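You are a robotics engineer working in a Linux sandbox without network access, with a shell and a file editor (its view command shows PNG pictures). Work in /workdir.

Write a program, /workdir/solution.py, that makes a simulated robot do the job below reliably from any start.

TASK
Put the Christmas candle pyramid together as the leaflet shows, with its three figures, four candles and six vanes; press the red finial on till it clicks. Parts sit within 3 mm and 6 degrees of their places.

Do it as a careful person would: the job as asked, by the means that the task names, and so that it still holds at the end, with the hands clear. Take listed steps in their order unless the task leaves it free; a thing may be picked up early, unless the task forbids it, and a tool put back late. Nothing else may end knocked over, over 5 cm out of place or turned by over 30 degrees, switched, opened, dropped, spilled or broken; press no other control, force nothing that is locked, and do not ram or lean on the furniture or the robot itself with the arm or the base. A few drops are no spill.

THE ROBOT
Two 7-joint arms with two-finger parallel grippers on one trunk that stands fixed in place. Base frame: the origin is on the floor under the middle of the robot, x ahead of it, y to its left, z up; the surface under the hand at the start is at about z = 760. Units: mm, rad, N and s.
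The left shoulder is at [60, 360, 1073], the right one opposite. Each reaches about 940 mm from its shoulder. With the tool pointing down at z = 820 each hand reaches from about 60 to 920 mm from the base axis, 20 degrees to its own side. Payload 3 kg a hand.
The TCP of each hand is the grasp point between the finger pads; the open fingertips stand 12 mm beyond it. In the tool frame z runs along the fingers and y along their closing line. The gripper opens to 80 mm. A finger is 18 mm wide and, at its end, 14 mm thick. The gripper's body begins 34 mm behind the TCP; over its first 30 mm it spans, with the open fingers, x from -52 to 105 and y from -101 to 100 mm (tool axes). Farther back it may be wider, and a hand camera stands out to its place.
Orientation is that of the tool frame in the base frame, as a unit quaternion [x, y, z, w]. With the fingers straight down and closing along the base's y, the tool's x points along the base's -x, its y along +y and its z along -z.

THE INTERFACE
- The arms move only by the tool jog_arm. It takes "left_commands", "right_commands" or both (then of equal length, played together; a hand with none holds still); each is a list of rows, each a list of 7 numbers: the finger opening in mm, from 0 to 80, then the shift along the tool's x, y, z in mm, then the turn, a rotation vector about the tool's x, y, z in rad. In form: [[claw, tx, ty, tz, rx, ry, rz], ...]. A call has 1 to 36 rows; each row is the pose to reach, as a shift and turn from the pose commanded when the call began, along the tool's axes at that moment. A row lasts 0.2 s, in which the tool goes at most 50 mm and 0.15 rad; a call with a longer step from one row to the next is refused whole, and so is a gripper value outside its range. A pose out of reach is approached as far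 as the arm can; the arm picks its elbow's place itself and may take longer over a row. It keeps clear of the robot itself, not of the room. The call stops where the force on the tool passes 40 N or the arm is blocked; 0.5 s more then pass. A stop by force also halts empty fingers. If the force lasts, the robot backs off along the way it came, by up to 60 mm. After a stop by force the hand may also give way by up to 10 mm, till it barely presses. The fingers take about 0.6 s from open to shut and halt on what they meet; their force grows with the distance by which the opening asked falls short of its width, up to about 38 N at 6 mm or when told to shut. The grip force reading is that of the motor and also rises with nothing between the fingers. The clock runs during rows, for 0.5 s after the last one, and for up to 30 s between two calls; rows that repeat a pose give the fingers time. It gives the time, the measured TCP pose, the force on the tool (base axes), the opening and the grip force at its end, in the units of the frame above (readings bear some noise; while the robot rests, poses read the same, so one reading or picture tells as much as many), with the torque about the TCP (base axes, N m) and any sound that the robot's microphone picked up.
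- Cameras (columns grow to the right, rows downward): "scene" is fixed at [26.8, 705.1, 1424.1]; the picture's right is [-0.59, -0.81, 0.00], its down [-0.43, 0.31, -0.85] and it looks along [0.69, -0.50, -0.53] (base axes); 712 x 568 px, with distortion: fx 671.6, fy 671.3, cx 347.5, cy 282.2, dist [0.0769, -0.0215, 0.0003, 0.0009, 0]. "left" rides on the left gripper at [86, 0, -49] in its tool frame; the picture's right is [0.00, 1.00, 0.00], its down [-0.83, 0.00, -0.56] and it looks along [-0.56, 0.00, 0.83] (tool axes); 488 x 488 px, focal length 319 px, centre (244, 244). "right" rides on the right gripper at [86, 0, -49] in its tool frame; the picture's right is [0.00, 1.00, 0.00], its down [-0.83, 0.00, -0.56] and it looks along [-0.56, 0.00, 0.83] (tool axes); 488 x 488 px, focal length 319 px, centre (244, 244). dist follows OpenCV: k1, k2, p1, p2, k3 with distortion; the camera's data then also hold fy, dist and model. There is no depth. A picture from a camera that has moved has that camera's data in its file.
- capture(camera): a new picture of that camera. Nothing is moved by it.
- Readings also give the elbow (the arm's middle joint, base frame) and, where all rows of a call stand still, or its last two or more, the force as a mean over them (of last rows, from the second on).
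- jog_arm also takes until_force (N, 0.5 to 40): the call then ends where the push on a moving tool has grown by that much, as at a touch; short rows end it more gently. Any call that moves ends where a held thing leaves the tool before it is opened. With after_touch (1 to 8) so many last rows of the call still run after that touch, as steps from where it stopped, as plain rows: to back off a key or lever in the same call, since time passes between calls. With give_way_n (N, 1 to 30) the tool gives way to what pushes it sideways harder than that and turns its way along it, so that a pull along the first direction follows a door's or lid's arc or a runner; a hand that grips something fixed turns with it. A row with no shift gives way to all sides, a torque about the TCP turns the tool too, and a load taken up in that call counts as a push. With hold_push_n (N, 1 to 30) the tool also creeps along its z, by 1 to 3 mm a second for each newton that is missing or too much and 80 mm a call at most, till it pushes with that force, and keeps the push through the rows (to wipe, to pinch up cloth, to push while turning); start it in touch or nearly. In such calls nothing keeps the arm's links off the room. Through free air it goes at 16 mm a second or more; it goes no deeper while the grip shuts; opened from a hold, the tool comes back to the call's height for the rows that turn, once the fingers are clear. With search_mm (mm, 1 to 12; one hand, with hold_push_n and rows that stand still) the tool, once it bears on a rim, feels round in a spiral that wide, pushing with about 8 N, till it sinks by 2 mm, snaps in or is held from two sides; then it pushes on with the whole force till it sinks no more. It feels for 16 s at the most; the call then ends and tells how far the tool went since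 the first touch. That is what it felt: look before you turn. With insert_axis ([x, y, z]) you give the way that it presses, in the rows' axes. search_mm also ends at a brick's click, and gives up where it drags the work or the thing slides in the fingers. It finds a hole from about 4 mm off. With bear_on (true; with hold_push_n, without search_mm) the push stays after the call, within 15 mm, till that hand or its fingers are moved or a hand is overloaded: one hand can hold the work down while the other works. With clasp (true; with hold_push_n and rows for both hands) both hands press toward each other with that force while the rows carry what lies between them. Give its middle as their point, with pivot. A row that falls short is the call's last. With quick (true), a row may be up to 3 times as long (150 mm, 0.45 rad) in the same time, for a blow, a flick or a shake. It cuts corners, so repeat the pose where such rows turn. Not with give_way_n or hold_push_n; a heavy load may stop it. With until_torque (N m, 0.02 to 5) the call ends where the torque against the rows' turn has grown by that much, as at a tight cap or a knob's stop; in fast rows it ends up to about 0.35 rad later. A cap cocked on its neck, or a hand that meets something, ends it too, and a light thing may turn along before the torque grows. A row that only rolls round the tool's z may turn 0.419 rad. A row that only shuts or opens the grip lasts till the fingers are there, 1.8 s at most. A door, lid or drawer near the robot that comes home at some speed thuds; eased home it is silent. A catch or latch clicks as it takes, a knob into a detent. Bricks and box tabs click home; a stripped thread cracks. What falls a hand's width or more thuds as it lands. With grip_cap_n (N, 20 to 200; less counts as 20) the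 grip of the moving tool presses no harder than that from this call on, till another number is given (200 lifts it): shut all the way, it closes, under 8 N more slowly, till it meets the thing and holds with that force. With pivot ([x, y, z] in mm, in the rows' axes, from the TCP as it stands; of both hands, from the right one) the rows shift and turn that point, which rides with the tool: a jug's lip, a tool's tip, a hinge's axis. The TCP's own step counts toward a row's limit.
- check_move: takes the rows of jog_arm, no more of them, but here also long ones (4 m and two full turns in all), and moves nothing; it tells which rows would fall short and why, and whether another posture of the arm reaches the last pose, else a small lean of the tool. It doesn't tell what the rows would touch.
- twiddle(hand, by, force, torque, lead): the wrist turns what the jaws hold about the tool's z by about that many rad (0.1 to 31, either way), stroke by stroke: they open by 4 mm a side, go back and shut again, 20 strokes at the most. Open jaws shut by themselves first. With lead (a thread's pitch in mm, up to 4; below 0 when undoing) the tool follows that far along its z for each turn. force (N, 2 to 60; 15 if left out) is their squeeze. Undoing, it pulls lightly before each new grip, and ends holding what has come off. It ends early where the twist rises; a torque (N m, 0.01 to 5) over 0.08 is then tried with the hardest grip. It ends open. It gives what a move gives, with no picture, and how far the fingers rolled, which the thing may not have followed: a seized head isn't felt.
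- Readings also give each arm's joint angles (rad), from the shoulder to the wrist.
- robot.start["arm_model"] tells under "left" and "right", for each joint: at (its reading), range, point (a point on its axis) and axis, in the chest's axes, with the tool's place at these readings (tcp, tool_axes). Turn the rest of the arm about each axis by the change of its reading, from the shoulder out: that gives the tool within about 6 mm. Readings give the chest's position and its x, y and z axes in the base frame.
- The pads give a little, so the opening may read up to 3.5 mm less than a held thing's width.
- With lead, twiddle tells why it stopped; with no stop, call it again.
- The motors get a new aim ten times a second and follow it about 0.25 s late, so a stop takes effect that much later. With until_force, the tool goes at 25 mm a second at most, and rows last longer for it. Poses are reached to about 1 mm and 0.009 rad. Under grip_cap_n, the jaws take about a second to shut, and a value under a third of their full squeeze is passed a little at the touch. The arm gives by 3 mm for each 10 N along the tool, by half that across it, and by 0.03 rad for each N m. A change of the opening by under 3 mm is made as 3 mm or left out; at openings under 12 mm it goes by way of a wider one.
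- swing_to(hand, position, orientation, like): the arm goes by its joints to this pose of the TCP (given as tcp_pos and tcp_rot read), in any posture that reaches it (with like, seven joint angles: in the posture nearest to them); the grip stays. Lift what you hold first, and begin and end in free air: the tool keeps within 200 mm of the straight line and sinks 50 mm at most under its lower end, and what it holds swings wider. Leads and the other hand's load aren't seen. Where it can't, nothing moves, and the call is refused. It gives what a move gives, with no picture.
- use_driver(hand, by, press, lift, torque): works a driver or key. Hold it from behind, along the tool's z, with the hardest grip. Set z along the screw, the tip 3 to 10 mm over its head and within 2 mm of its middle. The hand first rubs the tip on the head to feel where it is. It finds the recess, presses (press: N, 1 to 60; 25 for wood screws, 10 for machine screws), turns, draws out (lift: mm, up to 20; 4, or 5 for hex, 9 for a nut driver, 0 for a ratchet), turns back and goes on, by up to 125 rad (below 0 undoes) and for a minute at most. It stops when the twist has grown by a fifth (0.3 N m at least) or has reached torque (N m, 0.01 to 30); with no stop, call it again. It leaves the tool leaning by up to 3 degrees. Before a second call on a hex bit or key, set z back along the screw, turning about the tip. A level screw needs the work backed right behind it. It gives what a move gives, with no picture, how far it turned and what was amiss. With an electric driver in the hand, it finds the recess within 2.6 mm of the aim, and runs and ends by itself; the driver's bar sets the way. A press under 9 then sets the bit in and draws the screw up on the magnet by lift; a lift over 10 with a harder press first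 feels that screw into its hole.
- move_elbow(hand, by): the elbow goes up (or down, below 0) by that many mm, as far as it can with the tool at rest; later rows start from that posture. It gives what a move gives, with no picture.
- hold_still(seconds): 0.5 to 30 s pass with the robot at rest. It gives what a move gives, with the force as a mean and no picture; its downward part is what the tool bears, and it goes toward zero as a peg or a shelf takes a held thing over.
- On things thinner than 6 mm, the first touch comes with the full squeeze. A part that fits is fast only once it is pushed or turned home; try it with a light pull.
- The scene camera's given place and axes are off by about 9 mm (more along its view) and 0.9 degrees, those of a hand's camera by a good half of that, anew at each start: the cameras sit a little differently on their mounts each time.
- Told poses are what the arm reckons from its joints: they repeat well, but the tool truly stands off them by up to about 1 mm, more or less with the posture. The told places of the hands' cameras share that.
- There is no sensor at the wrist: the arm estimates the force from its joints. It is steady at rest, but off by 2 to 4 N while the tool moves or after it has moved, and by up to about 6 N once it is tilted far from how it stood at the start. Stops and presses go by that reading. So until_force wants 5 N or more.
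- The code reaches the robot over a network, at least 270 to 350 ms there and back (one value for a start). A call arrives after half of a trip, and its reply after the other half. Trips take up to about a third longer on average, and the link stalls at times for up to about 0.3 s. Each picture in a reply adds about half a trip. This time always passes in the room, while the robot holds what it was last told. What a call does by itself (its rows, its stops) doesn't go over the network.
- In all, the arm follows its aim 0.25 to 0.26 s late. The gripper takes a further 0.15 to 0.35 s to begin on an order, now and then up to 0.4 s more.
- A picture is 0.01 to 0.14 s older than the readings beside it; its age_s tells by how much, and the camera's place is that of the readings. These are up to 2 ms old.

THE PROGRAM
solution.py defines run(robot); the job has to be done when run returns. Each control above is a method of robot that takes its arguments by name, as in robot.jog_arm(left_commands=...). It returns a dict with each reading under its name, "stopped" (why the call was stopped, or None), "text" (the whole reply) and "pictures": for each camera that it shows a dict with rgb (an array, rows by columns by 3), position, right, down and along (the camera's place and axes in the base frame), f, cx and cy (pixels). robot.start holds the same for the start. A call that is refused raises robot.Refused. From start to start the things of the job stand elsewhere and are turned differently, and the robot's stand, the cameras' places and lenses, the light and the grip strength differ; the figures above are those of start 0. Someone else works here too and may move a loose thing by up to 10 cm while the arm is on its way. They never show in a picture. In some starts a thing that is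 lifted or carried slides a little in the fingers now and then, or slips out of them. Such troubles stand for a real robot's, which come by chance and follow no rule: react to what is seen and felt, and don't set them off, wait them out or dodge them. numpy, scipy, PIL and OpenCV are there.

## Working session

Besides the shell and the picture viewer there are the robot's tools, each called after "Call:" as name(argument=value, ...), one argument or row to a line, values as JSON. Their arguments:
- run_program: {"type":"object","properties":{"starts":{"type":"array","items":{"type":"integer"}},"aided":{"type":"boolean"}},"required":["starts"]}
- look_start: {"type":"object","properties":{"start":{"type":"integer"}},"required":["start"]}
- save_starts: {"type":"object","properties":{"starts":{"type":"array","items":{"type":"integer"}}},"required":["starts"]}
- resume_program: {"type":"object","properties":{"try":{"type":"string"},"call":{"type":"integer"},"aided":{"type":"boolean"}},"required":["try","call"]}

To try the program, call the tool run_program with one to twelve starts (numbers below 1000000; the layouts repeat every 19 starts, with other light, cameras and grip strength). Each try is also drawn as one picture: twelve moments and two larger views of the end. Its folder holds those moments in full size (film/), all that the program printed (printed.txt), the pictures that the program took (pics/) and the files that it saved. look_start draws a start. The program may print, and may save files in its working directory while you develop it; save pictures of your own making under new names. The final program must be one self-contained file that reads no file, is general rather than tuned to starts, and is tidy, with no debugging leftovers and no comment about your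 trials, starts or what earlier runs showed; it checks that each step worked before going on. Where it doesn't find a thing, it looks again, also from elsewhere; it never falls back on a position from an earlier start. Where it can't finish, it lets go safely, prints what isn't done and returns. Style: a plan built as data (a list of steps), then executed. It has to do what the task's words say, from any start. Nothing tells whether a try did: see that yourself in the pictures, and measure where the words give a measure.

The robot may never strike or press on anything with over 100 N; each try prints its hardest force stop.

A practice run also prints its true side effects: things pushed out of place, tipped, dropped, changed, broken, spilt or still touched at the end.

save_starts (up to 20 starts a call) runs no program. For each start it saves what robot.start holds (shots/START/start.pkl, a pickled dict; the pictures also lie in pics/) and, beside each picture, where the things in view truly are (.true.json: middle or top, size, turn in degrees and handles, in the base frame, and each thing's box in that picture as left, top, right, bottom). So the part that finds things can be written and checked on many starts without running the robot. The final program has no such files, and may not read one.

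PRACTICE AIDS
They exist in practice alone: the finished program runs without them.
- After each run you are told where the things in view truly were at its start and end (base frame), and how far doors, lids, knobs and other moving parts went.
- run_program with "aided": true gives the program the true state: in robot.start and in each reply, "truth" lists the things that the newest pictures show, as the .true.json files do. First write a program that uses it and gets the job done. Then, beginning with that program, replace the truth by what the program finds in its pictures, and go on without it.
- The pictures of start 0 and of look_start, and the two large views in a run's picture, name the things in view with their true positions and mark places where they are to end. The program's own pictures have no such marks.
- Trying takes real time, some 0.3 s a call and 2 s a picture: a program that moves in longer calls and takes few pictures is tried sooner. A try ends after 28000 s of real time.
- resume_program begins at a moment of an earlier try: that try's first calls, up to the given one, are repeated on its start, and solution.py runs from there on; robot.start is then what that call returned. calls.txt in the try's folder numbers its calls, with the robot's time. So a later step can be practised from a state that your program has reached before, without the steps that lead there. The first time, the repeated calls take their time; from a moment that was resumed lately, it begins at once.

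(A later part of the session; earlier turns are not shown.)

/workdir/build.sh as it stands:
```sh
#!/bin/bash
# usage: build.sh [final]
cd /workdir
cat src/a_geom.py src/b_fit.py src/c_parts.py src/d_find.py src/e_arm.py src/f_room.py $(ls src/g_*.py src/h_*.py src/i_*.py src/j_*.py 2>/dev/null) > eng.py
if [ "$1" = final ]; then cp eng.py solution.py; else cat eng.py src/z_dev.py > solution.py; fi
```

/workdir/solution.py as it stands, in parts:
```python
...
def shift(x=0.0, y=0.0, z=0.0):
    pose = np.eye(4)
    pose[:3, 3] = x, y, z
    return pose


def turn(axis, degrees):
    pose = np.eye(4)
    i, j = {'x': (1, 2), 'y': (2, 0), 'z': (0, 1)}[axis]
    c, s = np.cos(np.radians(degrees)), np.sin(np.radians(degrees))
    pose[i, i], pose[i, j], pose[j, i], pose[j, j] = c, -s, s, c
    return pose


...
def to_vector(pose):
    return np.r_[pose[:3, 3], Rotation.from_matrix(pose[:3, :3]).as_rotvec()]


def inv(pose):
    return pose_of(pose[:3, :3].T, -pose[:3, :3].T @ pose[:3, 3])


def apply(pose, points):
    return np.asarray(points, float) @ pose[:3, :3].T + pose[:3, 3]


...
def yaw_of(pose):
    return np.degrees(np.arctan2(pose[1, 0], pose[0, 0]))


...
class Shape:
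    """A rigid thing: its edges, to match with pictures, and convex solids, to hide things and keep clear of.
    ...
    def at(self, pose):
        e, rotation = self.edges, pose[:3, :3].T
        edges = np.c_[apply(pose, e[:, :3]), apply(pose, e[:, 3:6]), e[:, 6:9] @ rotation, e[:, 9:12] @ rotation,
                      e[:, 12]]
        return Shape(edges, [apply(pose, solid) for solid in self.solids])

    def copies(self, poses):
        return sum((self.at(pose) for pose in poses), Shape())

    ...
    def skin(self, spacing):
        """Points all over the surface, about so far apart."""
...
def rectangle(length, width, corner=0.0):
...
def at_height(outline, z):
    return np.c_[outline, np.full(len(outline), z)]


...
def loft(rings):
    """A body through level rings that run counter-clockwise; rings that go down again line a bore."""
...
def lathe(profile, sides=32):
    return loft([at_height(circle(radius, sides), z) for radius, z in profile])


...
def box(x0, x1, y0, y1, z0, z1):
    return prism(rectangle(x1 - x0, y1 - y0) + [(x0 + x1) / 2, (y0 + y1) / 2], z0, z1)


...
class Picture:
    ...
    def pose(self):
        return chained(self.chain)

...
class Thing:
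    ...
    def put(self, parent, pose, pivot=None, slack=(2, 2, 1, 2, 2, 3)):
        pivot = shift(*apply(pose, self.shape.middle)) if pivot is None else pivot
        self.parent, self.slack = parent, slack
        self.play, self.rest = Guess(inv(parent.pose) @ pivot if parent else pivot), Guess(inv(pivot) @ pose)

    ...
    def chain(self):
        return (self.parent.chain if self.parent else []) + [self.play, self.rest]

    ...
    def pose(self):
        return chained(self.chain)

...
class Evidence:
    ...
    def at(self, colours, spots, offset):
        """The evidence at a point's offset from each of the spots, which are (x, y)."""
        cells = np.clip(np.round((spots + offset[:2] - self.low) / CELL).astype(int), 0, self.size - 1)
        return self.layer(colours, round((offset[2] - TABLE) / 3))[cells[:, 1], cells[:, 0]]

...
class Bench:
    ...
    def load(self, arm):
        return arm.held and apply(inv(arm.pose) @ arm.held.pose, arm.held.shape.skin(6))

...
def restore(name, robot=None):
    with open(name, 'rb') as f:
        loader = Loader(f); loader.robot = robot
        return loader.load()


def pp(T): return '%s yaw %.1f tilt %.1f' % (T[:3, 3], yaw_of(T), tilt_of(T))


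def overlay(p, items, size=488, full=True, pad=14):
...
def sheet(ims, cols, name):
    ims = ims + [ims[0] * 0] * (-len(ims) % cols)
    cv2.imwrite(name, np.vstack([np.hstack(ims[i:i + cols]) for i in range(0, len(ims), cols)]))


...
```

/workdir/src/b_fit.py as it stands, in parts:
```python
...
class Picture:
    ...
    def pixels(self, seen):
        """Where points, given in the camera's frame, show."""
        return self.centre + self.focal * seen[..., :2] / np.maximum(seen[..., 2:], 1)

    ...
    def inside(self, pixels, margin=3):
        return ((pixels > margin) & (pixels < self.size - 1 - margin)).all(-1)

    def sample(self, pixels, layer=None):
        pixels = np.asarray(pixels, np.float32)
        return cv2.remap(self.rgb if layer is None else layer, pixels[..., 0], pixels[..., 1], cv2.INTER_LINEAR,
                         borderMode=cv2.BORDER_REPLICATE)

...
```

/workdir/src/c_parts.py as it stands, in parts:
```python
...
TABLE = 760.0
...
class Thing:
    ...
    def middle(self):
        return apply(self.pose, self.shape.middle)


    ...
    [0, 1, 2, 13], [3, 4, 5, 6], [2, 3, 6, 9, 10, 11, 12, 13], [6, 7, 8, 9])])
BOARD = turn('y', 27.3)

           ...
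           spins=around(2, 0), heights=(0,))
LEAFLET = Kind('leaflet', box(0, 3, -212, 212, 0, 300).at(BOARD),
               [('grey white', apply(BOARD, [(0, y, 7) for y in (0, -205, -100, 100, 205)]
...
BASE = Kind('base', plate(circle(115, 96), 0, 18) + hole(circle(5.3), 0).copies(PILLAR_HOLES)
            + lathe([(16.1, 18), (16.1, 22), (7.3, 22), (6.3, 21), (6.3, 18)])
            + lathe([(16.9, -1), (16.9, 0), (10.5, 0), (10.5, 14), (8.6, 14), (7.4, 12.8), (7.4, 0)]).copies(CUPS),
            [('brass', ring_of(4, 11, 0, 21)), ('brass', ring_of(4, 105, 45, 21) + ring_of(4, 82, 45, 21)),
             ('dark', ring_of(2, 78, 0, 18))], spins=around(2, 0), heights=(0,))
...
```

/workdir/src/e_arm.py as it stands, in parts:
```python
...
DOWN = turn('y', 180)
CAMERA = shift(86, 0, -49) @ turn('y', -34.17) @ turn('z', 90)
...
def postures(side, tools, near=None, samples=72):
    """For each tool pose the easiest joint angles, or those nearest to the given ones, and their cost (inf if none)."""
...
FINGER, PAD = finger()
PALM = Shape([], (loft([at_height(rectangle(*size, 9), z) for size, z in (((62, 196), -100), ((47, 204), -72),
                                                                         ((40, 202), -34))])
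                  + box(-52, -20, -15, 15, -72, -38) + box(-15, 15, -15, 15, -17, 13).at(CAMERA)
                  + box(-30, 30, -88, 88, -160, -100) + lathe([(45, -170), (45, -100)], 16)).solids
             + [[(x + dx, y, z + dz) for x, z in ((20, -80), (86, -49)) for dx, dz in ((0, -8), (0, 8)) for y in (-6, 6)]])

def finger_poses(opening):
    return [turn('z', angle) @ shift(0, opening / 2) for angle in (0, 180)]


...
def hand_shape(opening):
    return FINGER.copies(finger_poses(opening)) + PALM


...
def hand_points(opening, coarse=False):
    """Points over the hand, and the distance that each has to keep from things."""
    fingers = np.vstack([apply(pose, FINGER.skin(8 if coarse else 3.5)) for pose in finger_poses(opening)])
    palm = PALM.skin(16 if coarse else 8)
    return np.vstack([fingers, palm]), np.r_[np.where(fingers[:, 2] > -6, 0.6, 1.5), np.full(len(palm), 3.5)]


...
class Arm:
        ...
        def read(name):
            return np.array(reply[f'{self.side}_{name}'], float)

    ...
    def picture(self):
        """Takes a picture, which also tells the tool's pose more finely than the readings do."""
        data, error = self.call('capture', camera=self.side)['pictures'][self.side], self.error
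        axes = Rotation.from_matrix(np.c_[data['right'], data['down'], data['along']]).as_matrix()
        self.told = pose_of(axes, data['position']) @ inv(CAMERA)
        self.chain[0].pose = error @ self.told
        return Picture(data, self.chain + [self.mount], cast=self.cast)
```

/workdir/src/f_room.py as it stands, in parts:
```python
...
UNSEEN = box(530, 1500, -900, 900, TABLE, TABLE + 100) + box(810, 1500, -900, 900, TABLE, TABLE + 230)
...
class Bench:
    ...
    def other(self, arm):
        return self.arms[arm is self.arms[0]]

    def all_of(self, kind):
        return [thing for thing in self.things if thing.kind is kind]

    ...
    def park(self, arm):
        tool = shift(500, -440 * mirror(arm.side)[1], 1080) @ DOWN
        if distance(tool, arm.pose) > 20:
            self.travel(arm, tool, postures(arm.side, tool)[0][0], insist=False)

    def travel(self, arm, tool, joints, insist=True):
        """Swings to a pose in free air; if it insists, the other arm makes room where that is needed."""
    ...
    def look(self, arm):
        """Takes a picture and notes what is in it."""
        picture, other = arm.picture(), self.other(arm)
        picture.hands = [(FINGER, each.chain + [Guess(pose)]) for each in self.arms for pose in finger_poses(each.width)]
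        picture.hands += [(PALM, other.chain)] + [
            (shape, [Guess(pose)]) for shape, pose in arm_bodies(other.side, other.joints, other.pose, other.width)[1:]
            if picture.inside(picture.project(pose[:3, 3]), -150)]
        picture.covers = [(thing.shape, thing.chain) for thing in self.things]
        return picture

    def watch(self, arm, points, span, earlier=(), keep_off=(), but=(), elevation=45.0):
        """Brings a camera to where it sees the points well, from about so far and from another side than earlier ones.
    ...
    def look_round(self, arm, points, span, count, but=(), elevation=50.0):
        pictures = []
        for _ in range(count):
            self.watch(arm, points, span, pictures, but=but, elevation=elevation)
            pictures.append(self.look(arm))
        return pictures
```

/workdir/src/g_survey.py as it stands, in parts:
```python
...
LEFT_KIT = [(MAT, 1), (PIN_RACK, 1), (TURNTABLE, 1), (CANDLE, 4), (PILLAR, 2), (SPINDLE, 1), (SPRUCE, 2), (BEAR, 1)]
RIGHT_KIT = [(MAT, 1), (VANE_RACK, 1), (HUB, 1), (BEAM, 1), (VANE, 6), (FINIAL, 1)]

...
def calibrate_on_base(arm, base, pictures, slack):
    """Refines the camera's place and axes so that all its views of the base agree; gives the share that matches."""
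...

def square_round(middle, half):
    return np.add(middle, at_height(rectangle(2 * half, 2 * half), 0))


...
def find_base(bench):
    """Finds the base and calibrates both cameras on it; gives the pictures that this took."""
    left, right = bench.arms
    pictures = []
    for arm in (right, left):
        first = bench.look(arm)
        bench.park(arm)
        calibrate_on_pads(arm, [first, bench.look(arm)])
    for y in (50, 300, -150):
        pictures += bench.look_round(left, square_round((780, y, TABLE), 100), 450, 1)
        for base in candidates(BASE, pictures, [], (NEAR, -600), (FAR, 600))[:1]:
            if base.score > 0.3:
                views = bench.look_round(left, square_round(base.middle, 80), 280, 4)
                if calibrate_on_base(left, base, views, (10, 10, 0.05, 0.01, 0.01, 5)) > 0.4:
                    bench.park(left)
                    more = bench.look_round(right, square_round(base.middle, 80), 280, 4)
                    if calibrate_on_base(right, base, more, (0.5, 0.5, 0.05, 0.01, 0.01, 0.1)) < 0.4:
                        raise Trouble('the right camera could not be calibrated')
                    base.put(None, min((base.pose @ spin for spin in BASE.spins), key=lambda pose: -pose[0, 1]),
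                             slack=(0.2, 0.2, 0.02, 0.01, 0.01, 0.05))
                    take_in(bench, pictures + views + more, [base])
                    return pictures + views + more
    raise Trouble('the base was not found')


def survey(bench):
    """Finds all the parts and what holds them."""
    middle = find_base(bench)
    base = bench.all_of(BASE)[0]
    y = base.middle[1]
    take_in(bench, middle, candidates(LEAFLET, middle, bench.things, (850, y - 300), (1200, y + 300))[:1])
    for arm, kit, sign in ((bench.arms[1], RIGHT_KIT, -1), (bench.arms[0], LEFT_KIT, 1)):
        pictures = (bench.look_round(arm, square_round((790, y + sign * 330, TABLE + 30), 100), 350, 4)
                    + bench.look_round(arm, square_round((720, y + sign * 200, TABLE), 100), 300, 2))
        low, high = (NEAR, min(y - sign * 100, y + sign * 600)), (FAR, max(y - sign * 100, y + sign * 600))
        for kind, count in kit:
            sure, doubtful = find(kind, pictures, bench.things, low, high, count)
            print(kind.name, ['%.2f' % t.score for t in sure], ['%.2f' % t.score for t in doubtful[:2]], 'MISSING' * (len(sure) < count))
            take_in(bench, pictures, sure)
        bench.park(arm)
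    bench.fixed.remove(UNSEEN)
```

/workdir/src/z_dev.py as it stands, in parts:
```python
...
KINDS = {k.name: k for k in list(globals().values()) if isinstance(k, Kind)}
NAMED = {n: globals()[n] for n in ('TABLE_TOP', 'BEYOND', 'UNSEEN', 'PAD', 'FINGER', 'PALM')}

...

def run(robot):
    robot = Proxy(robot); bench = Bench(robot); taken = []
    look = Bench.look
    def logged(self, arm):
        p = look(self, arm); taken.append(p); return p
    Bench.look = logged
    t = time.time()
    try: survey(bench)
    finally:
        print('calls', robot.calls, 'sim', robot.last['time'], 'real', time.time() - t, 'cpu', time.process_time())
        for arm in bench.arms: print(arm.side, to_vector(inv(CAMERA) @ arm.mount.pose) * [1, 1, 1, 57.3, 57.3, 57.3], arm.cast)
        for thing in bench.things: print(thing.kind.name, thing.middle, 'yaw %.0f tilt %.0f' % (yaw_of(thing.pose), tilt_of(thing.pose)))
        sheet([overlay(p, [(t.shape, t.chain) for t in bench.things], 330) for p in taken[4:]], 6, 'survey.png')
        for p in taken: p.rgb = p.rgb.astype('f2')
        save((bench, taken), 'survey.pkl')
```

View /workdir/tmp/a.png

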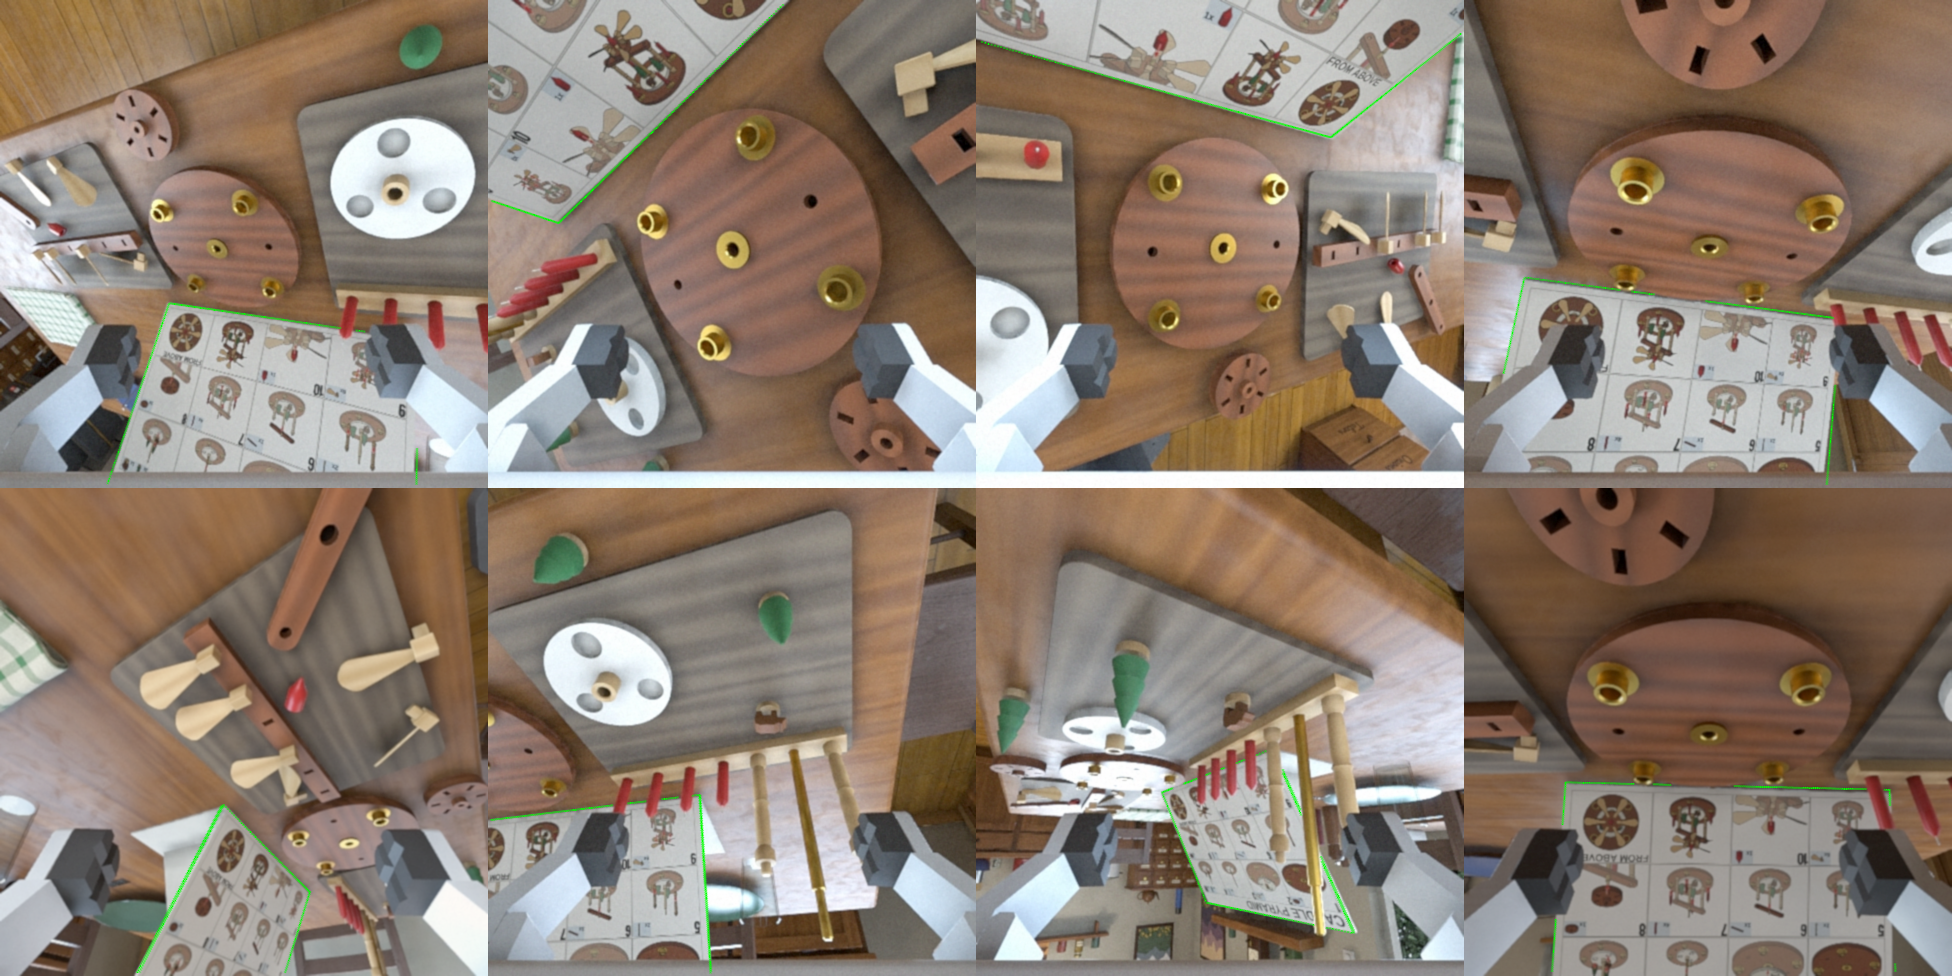

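```bash
cd /workdir; python - <<'EOF'
p='/workdir/src/c_parts.py'; s=open(p).read()
s=s.replace("BOARD = turn('y', 27.3)","BOARD = turn('y', 27.8)").replace("box(0, 3, -212, 212, 0, 300)","box(0, 3, -210.5, 210.5, 0, 297)")
open(p,'w').write(s)
p='/workdir/src/e_arm.py'; s=open(p).read()
a=s.index('PALM = Shape'); b=s.index('def finger_poses')
s=s[:a]+'''PALM = Shape([], loft([at_height(rectangle(*size, 9), z)
                       for size, z in (((62, 196), -100), ((47, 204), -72), ((40, 202), -34))]).solids)
FITTINGS = Shape([], (box(-52, -20, -15, 15, -72, -38) + box(-15, 15, -15, 15, -17, 13).at(CAMERA)
                      + box(-30, 30, -88, 88, -160, -100) + lathe([(45, -170), (45, -100)], 16)).solids
                 + [[(x, y, z + dz) for x, z in ((20, -80), (86, -49)) for dz in (-8, 8) for y in (-6, 6)]])


'''+s[b:]
s=s.replace("FINGER.copies(finger_poses(opening)) + PALM\n","FINGER.copies(finger_poses(opening)) + PALM + FITTINGS\n")
s=s.replace("    palm = PALM.skin(16 if coarse else 8)\n","    palm = np.vstack([shape.skin(16 if coarse else 8) for shape in (PALM, FITTINGS)])\n")
open(p,'w').write(s)
p='/workdir/src/f_room.py'; s=open(p).read()
s=s.replace("picture.hands += [(PALM, other.chain)] + [","picture.hands += [(PALM, arm.chain), (PALM, other.chain), (FITTINGS, other.chain)] + [")
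open(p,'w').write(s)
p='/workdir/src/g_survey.py'; s=open(p).read()
a=s.index('def survey(')
s=s[:a]+'''def survey(bench):
    """Finds all the parts and what holds them."""
    pictures = find_base(bench)
    y = bench.all_of(BASE)[0].middle[1]
    for arm, spots in zip(bench.arms[::-1], (RIGHT_SPOTS, LEFT_SPOTS)):
        for x, aside, height in spots:
            points = square_round((x, y + aside, TABLE + height), 80)
            bench.watch(arm, points, 300, [picture for picture in pictures if picture.shows(points.mean(0), 450)][-4:],
                        elevation=55 - height / 4)
            pictures.append(bench.look(arm))
        bench.park(arm)
    bench.fixed.remove(UNSEEN)
'''
s=s.replace('''RIGHT_KIT = [''','''LEFT_SPOTS = [(620, 100, 0), (650, 260, 0), (650, 420, 0), (760, 460, 0), (850, 400, 90), (850, 380, 90), (850, 250, 40)]
RIGHT_SPOTS = [(620, -100, 0), (650, -260, 0), (650, -420, 0), (760, -470, 0), (880, -400, 0), (880, -230, 0),
               (760, -300, 0), (760, -200, 0)]
RIGHT_KIT = [''')
open(p,'w').write(s)
p='/workdir/src/b_fit.py'; s=open(p).read()
s=s.replace('''    def sample(self''','''    def shows(self, point, within=np.inf):
        seen = apply(inv(self.pose), point)
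        return 20 < seen[2] < within and self.inside(self.pixels(seen), 30)

    def sample(self''')
open(p,'w').write(s)
p='/workdir/src/z_dev.py'; s=open(p).read()
s=s.replace("'FINGER', 'PALM')","'FINGER', 'PALM', 'FITTINGS')")
s=s.replace('''    try: survey(bench)
''','''    try:
        survey(bench)
        if HANDS:
            L, R = bench.arms
            for T in (shift(600, 0, 1000) @ turn('z', 90) @ DOWN, shift(600, 0, 1000) @ DOWN):
                bench.travel(L, T, postures('left', T)[0][0])
                bench.look_round(R, apply(T, [(0, 0, -70), (20, 0, -70)]), 260, 3, elevation=10); bench.park(R)
''').replace("def run(robot):","HANDS = False\ndef run(robot):").replace("        for thing in bench.things: print","        for thing in bench.things[:1]: print")
open(p,'w').write(s)
EOF
./build.sh; sed -i 's/^HANDS = False/HANDS = True/' solution.py
```

```text
(no output)
```

Call:
run_program(
  starts=[23],
)

```text
start 23: the program ran to its end; ended at 191 s after 91 calls; force stops 0; side effects: none; picture: runs/012_start23/film.png
truly, at the start (base frame, mm): pyramid base middle [770.0, 20.0, 776.0], turned -90.0 degrees; pyramid turntable middle [707.0, 242.0, 785.0], turned -90.0 degrees; pyramid spindle middle [854.0, 405.0, 874.0], turned -90.0 degrees; little spruce middle [666.0, 431.0, 803.0], turned -90.0 degrees; little spruce middle [792.0, 399.0, 803.0], turned -28.0 degrees; turned pillar middle [854.0, 449.0, 849.0], turned -90.0 degrees; turned pillar middle [854.0, 361.0, 849.0], turned -90.0 degrees; cross beam middle [638.0, -333.0, 776.0], turned -92.0 degrees; pyramid candle middle [854.0, 317.0, 807.0], turned -90.0 degrees; pyramid candle middle [854.0, 273.0, 807.0], turned -90.0 degrees; pyramid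 candle middle [855.0, 229.0, 807.0], turned -90.0 degrees; pyramid candle middle [855.0, 185.0, 807.0], turned -90.0 degrees; rotor hub middle [673.0, -169.0, 783.0], turned -92.0 degrees; rotor vane middle [598.0, -8.0, 772.0], turned 111.0 degrees; rotor vane middle [806.0, -207.0, 789.0], turned -2.0 degrees; rotor vane middle [804.0, -258.0, 789.0], turned -2.0 degrees
truly, at the end (base frame, mm): pyramid base middle [770.0, 20.0, 776.0], turned -90.0 degrees; pyramid turntable middle [707.0, 242.0, 785.0], turned -90.0 degrees; pyramid spindle middle [854.0, 405.0, 874.0], turned -90.0 degrees; little bear middle [587.0, 154.0, 776.0], turned 107.0 degrees; little spruce middle [666.0, 431.0, 803.0], turned -90.0 degrees; little spruce middle [792.0, 399.0, 803.0], turned -28.0 degrees; turned pillar middle [854.0, 449.0, 849.0], turned -90.0 degrees; turned pillar middle [854.0, 361.0, 849.0], turned -90.0 degrees; cross beam middle [638.0, -333.0, 776.0], turned -92.0 degrees; pyramid candle middle [854.0, 317.0, 807.0], turned -90.0 degrees; pyramid candle middle [854.0, 273.0, 807.0], turned -90.0 degrees; pyramid candle middle [855.0, 229.0, 807.0], turned -90.0 degrees; pyramid candle middle [855.0, 185.0, 807.0], turned -90.0 degrees; rotor hub middle [673.0, -169.0, 783.0], turned -92.0 degrees; rotor vane middle [598.0, -8.0, 772.0], turned 111.0 degrees; rotor vane middle [806.0, -207.0, 789.0], turned -2.0 degrees
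calls 91 sim 190.7 real 154.09137105941772 cpu 10.887295404
left [ -0.26  -3.26 -11.75   0.57   0.27  -0.16] [-0.01 -0.02  0.  ]
right [-0.47 -2.02  1.9  -0.27 -0.15 -0.24] [-0.04  0.01  0.  ]
base [769.7   19.2  778.15] yaw -90 tilt 1
```

```bash
cd /workdir; python - <<'EOF'
p='/workdir/src/g_survey.py'; s=open(p).read()
s=s.replace('''                views = bench.look_round(left''','''                base.put(None, levelled(base.pose))
                views = bench.look_round(left''')
s=s.replace('''def square_round(''','''def levelled(pose):
    return shift(*pose[:2, 3], TABLE) @ turn('z', yaw_of(pose))


def square_round(''')
open(p,'w').write(s)
EOF
./build.sh
cat > t3.py <<'EOF'
from solution import *
import json,glob
print([(t['name'],t['centre']) for t in json.load(open('shots/4/pics/000_left.true.json'))['things']][:6])
bench,taken=restore('runs/012_start23/survey.pkl')
for p in taken: p.rgb=p.rgb.astype('f4')
base=bench.things[0]; base.put(None,levelled(base.pose))
for arm in bench.arms:
    P=[p for p in taken if p.chain[2] is arm.mount]; V=P[3:7] if arm.side=='left' else P[2:6]; arm.bias.pose=np.eye(4)
    for p in V: p.chain[0].pose=p.chain[0].prior; p.covers=[]
    print(calibrate_on_base(arm,base,V,(10,10,.05,.01,.01,5) if arm.side=='left' else (.5,.5,.05,.01,.01,.1)),to_vector(inv(CAMERA)@arm.mount.pose)*[1,1,1,57,57,57],arm.bias.pose[:3,3],pp(base.pose))
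def wire(shape):
    E=[]
    for s in shape.solids:
        h=ConvexHull(s)
        for i,nb in enumerate(h.neighbors):
            for j in nb:
                if j>i and h.equations[i,:3]@h.equations[j,:3]<.9999:
                    a,b=[v for v in h.simplices[i] if v in h.simplices[j]]; E.append(np.r_[s[a],s[b],h.equations[i,:3],h.equations[j,:3],0])
    return Shape(E)
ims=[]
for p in taken[-6:]:
    items=[(wire(s),c) for s,c in p.hands if c[0] is not p.chain[0]]; p.hands=[]; p.covers=[]
    ims.append(overlay(p,items,650))
sheet(ims,3,'tmp/a.png')
EOF
python t3.py
```

```text
[('pyramid base', [770.0, 20.0, 776.0]), ('pyramid turntable', [707.0, 242.0, 785.0]), ('pyramid spindle', [854.0, 405.0, 874.0]), ('little bear', [587.0, 154.0, 776.0]), ('little spruce', [666.0, 431.0, 803.0]), ('little spruce', [792.0, 399.0, 803.0])]
0.6548177993655322 [ -0.16  -2.99 -11.87   0.72   0.24  -0.12] [ 2.01 -0.21 -1.07] [771.03  20.33 760.01] yaw -89.9 tilt 0.0
0.6642642161160146 [ 0.33 -1.88  1.8  -0.16 -0.47 -0.06] [ 0.68  0.33 -0.42] [770.25  19.59 760.01] yaw -90.1 tilt 0.0
```

View /workdir/tmp/a.png

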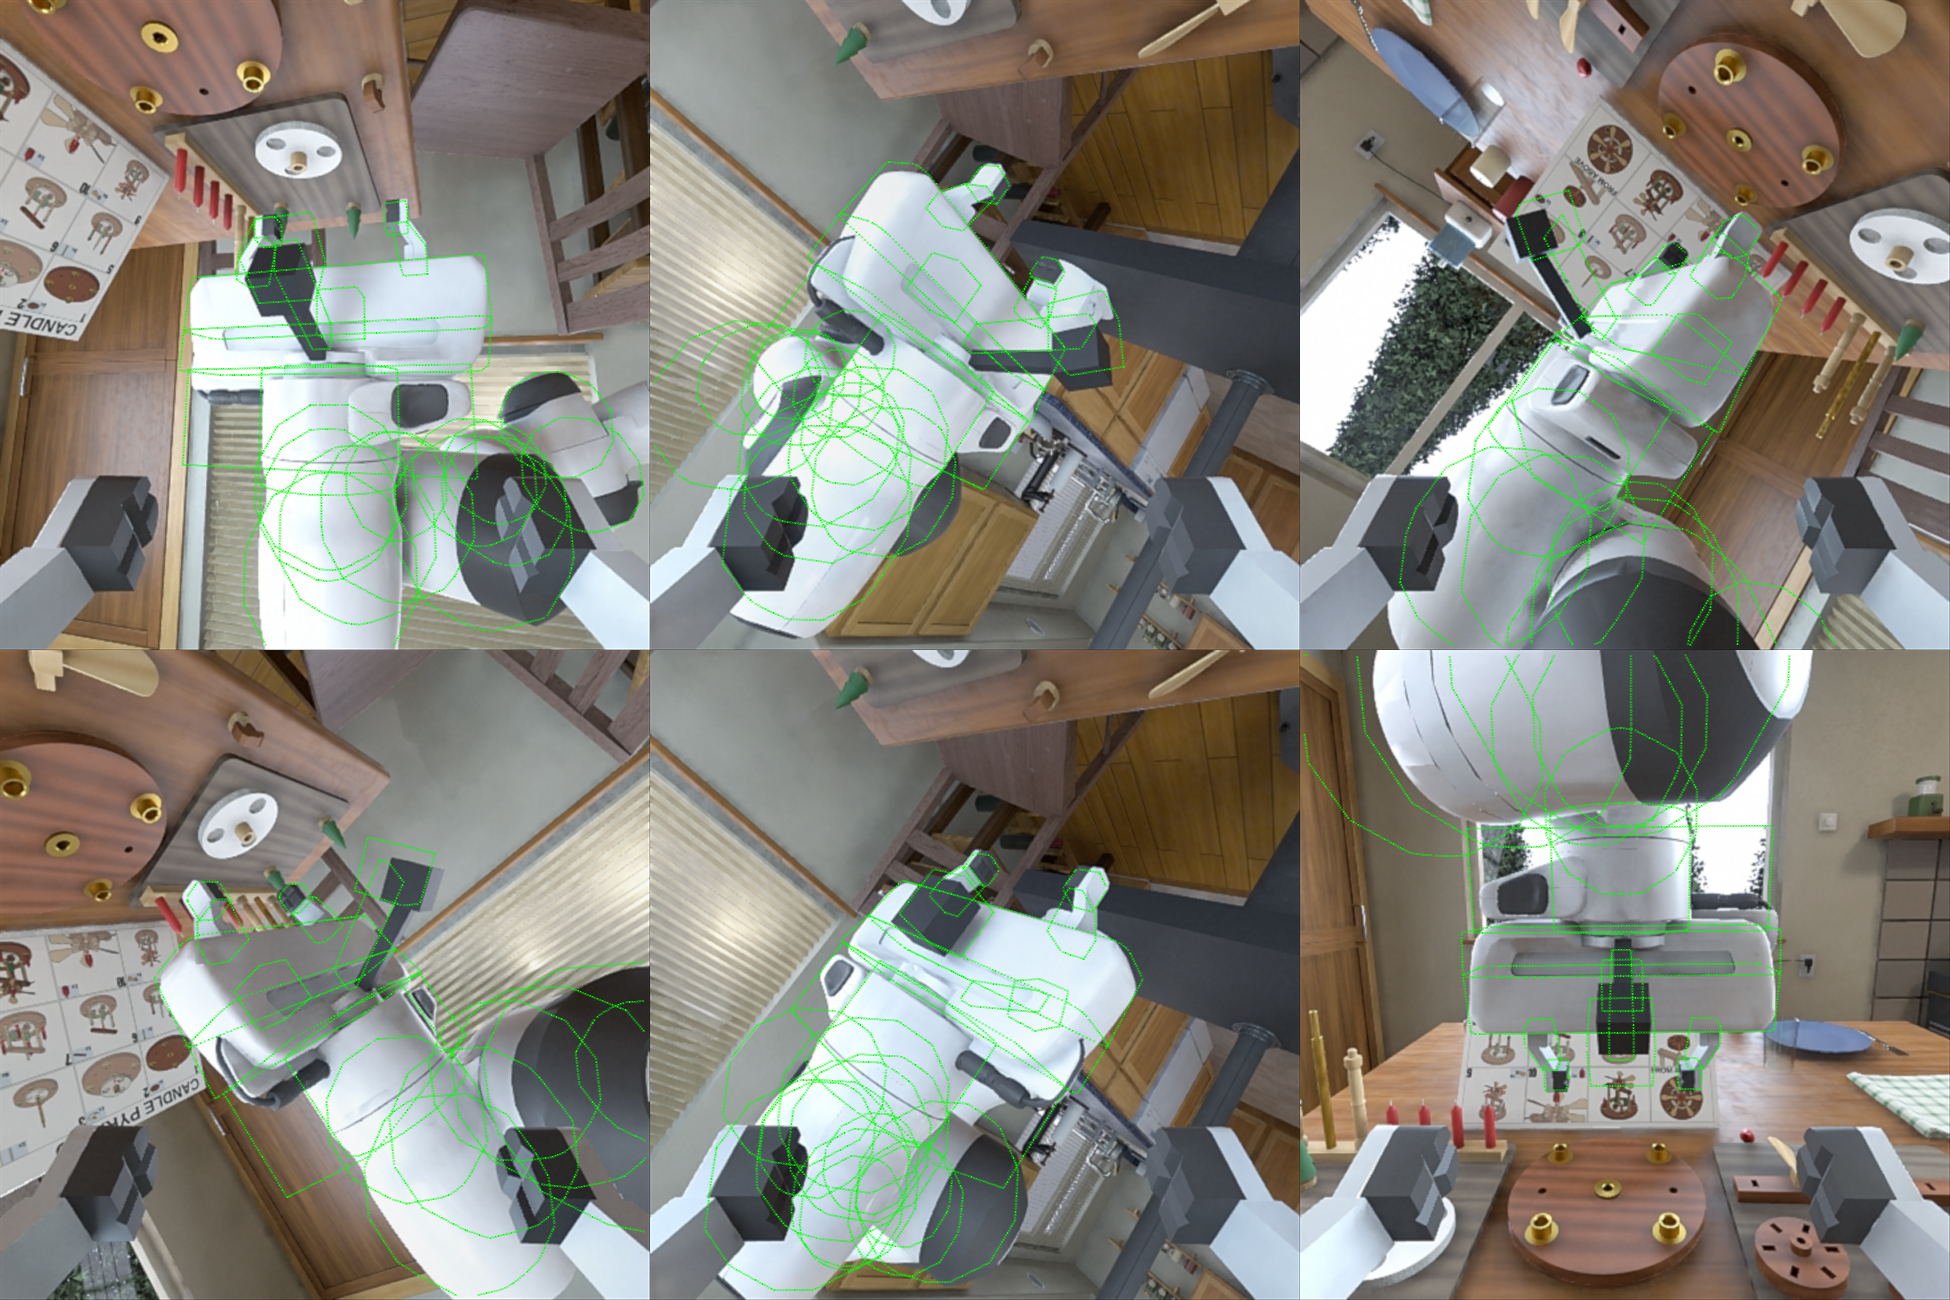

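```bash
cd /workdir; python - <<'EOF'
p='/workdir/src/z_dev.py'; s=open(p).read()
a=s.index('            L, R = bench.arms'); b=s.index('    finally:')
s=s[:a]+'''            for A, B in (bench.arms, bench.arms[::-1]):
                sg = 1 if A.side == 'left' else -1
                T = shift(600, sg * 120, 1000) @ DOWN
                bench.travel(A, T, postures(A.side, T)[0][0])
                C = shift(560, sg * -160, 1040) @ turn('z', -90 * sg) @ turn('y', -90) @ turn('z', -90) @ inv(CAMERA)
                q, c = postures(B.side, C)
                if c[0] < np.inf: bench.travel(B, C, q[0]); bench.look(B)
                else: print('no side view')
                bench.park(B)
'''+s[b:]
open(p,'w').write(s)
EOF
./build.sh; sed -i 's/^HANDS = False/HANDS = True/' solution.py; python - <<'EOF'
from solution import *
C = shift(560, -160, 1040) @ turn('z', -90) @ turn('y', -90) @ turn('z', -90) @ inv(CAMERA); print(C,postures('right',C))
EOF
```

```text
[[  -0.     -1.     -0.    560.  ]
 [  -0.56   -0.      0.83  -71.16]
 [  -0.83    0.     -0.56 1083.63]
 [   0.      0.      0.      1.  ]] (array([[-1.3 , -0.18,  1.56,  2.19,  1.33,  1.15, -2.04]]), array([1.26]))
```

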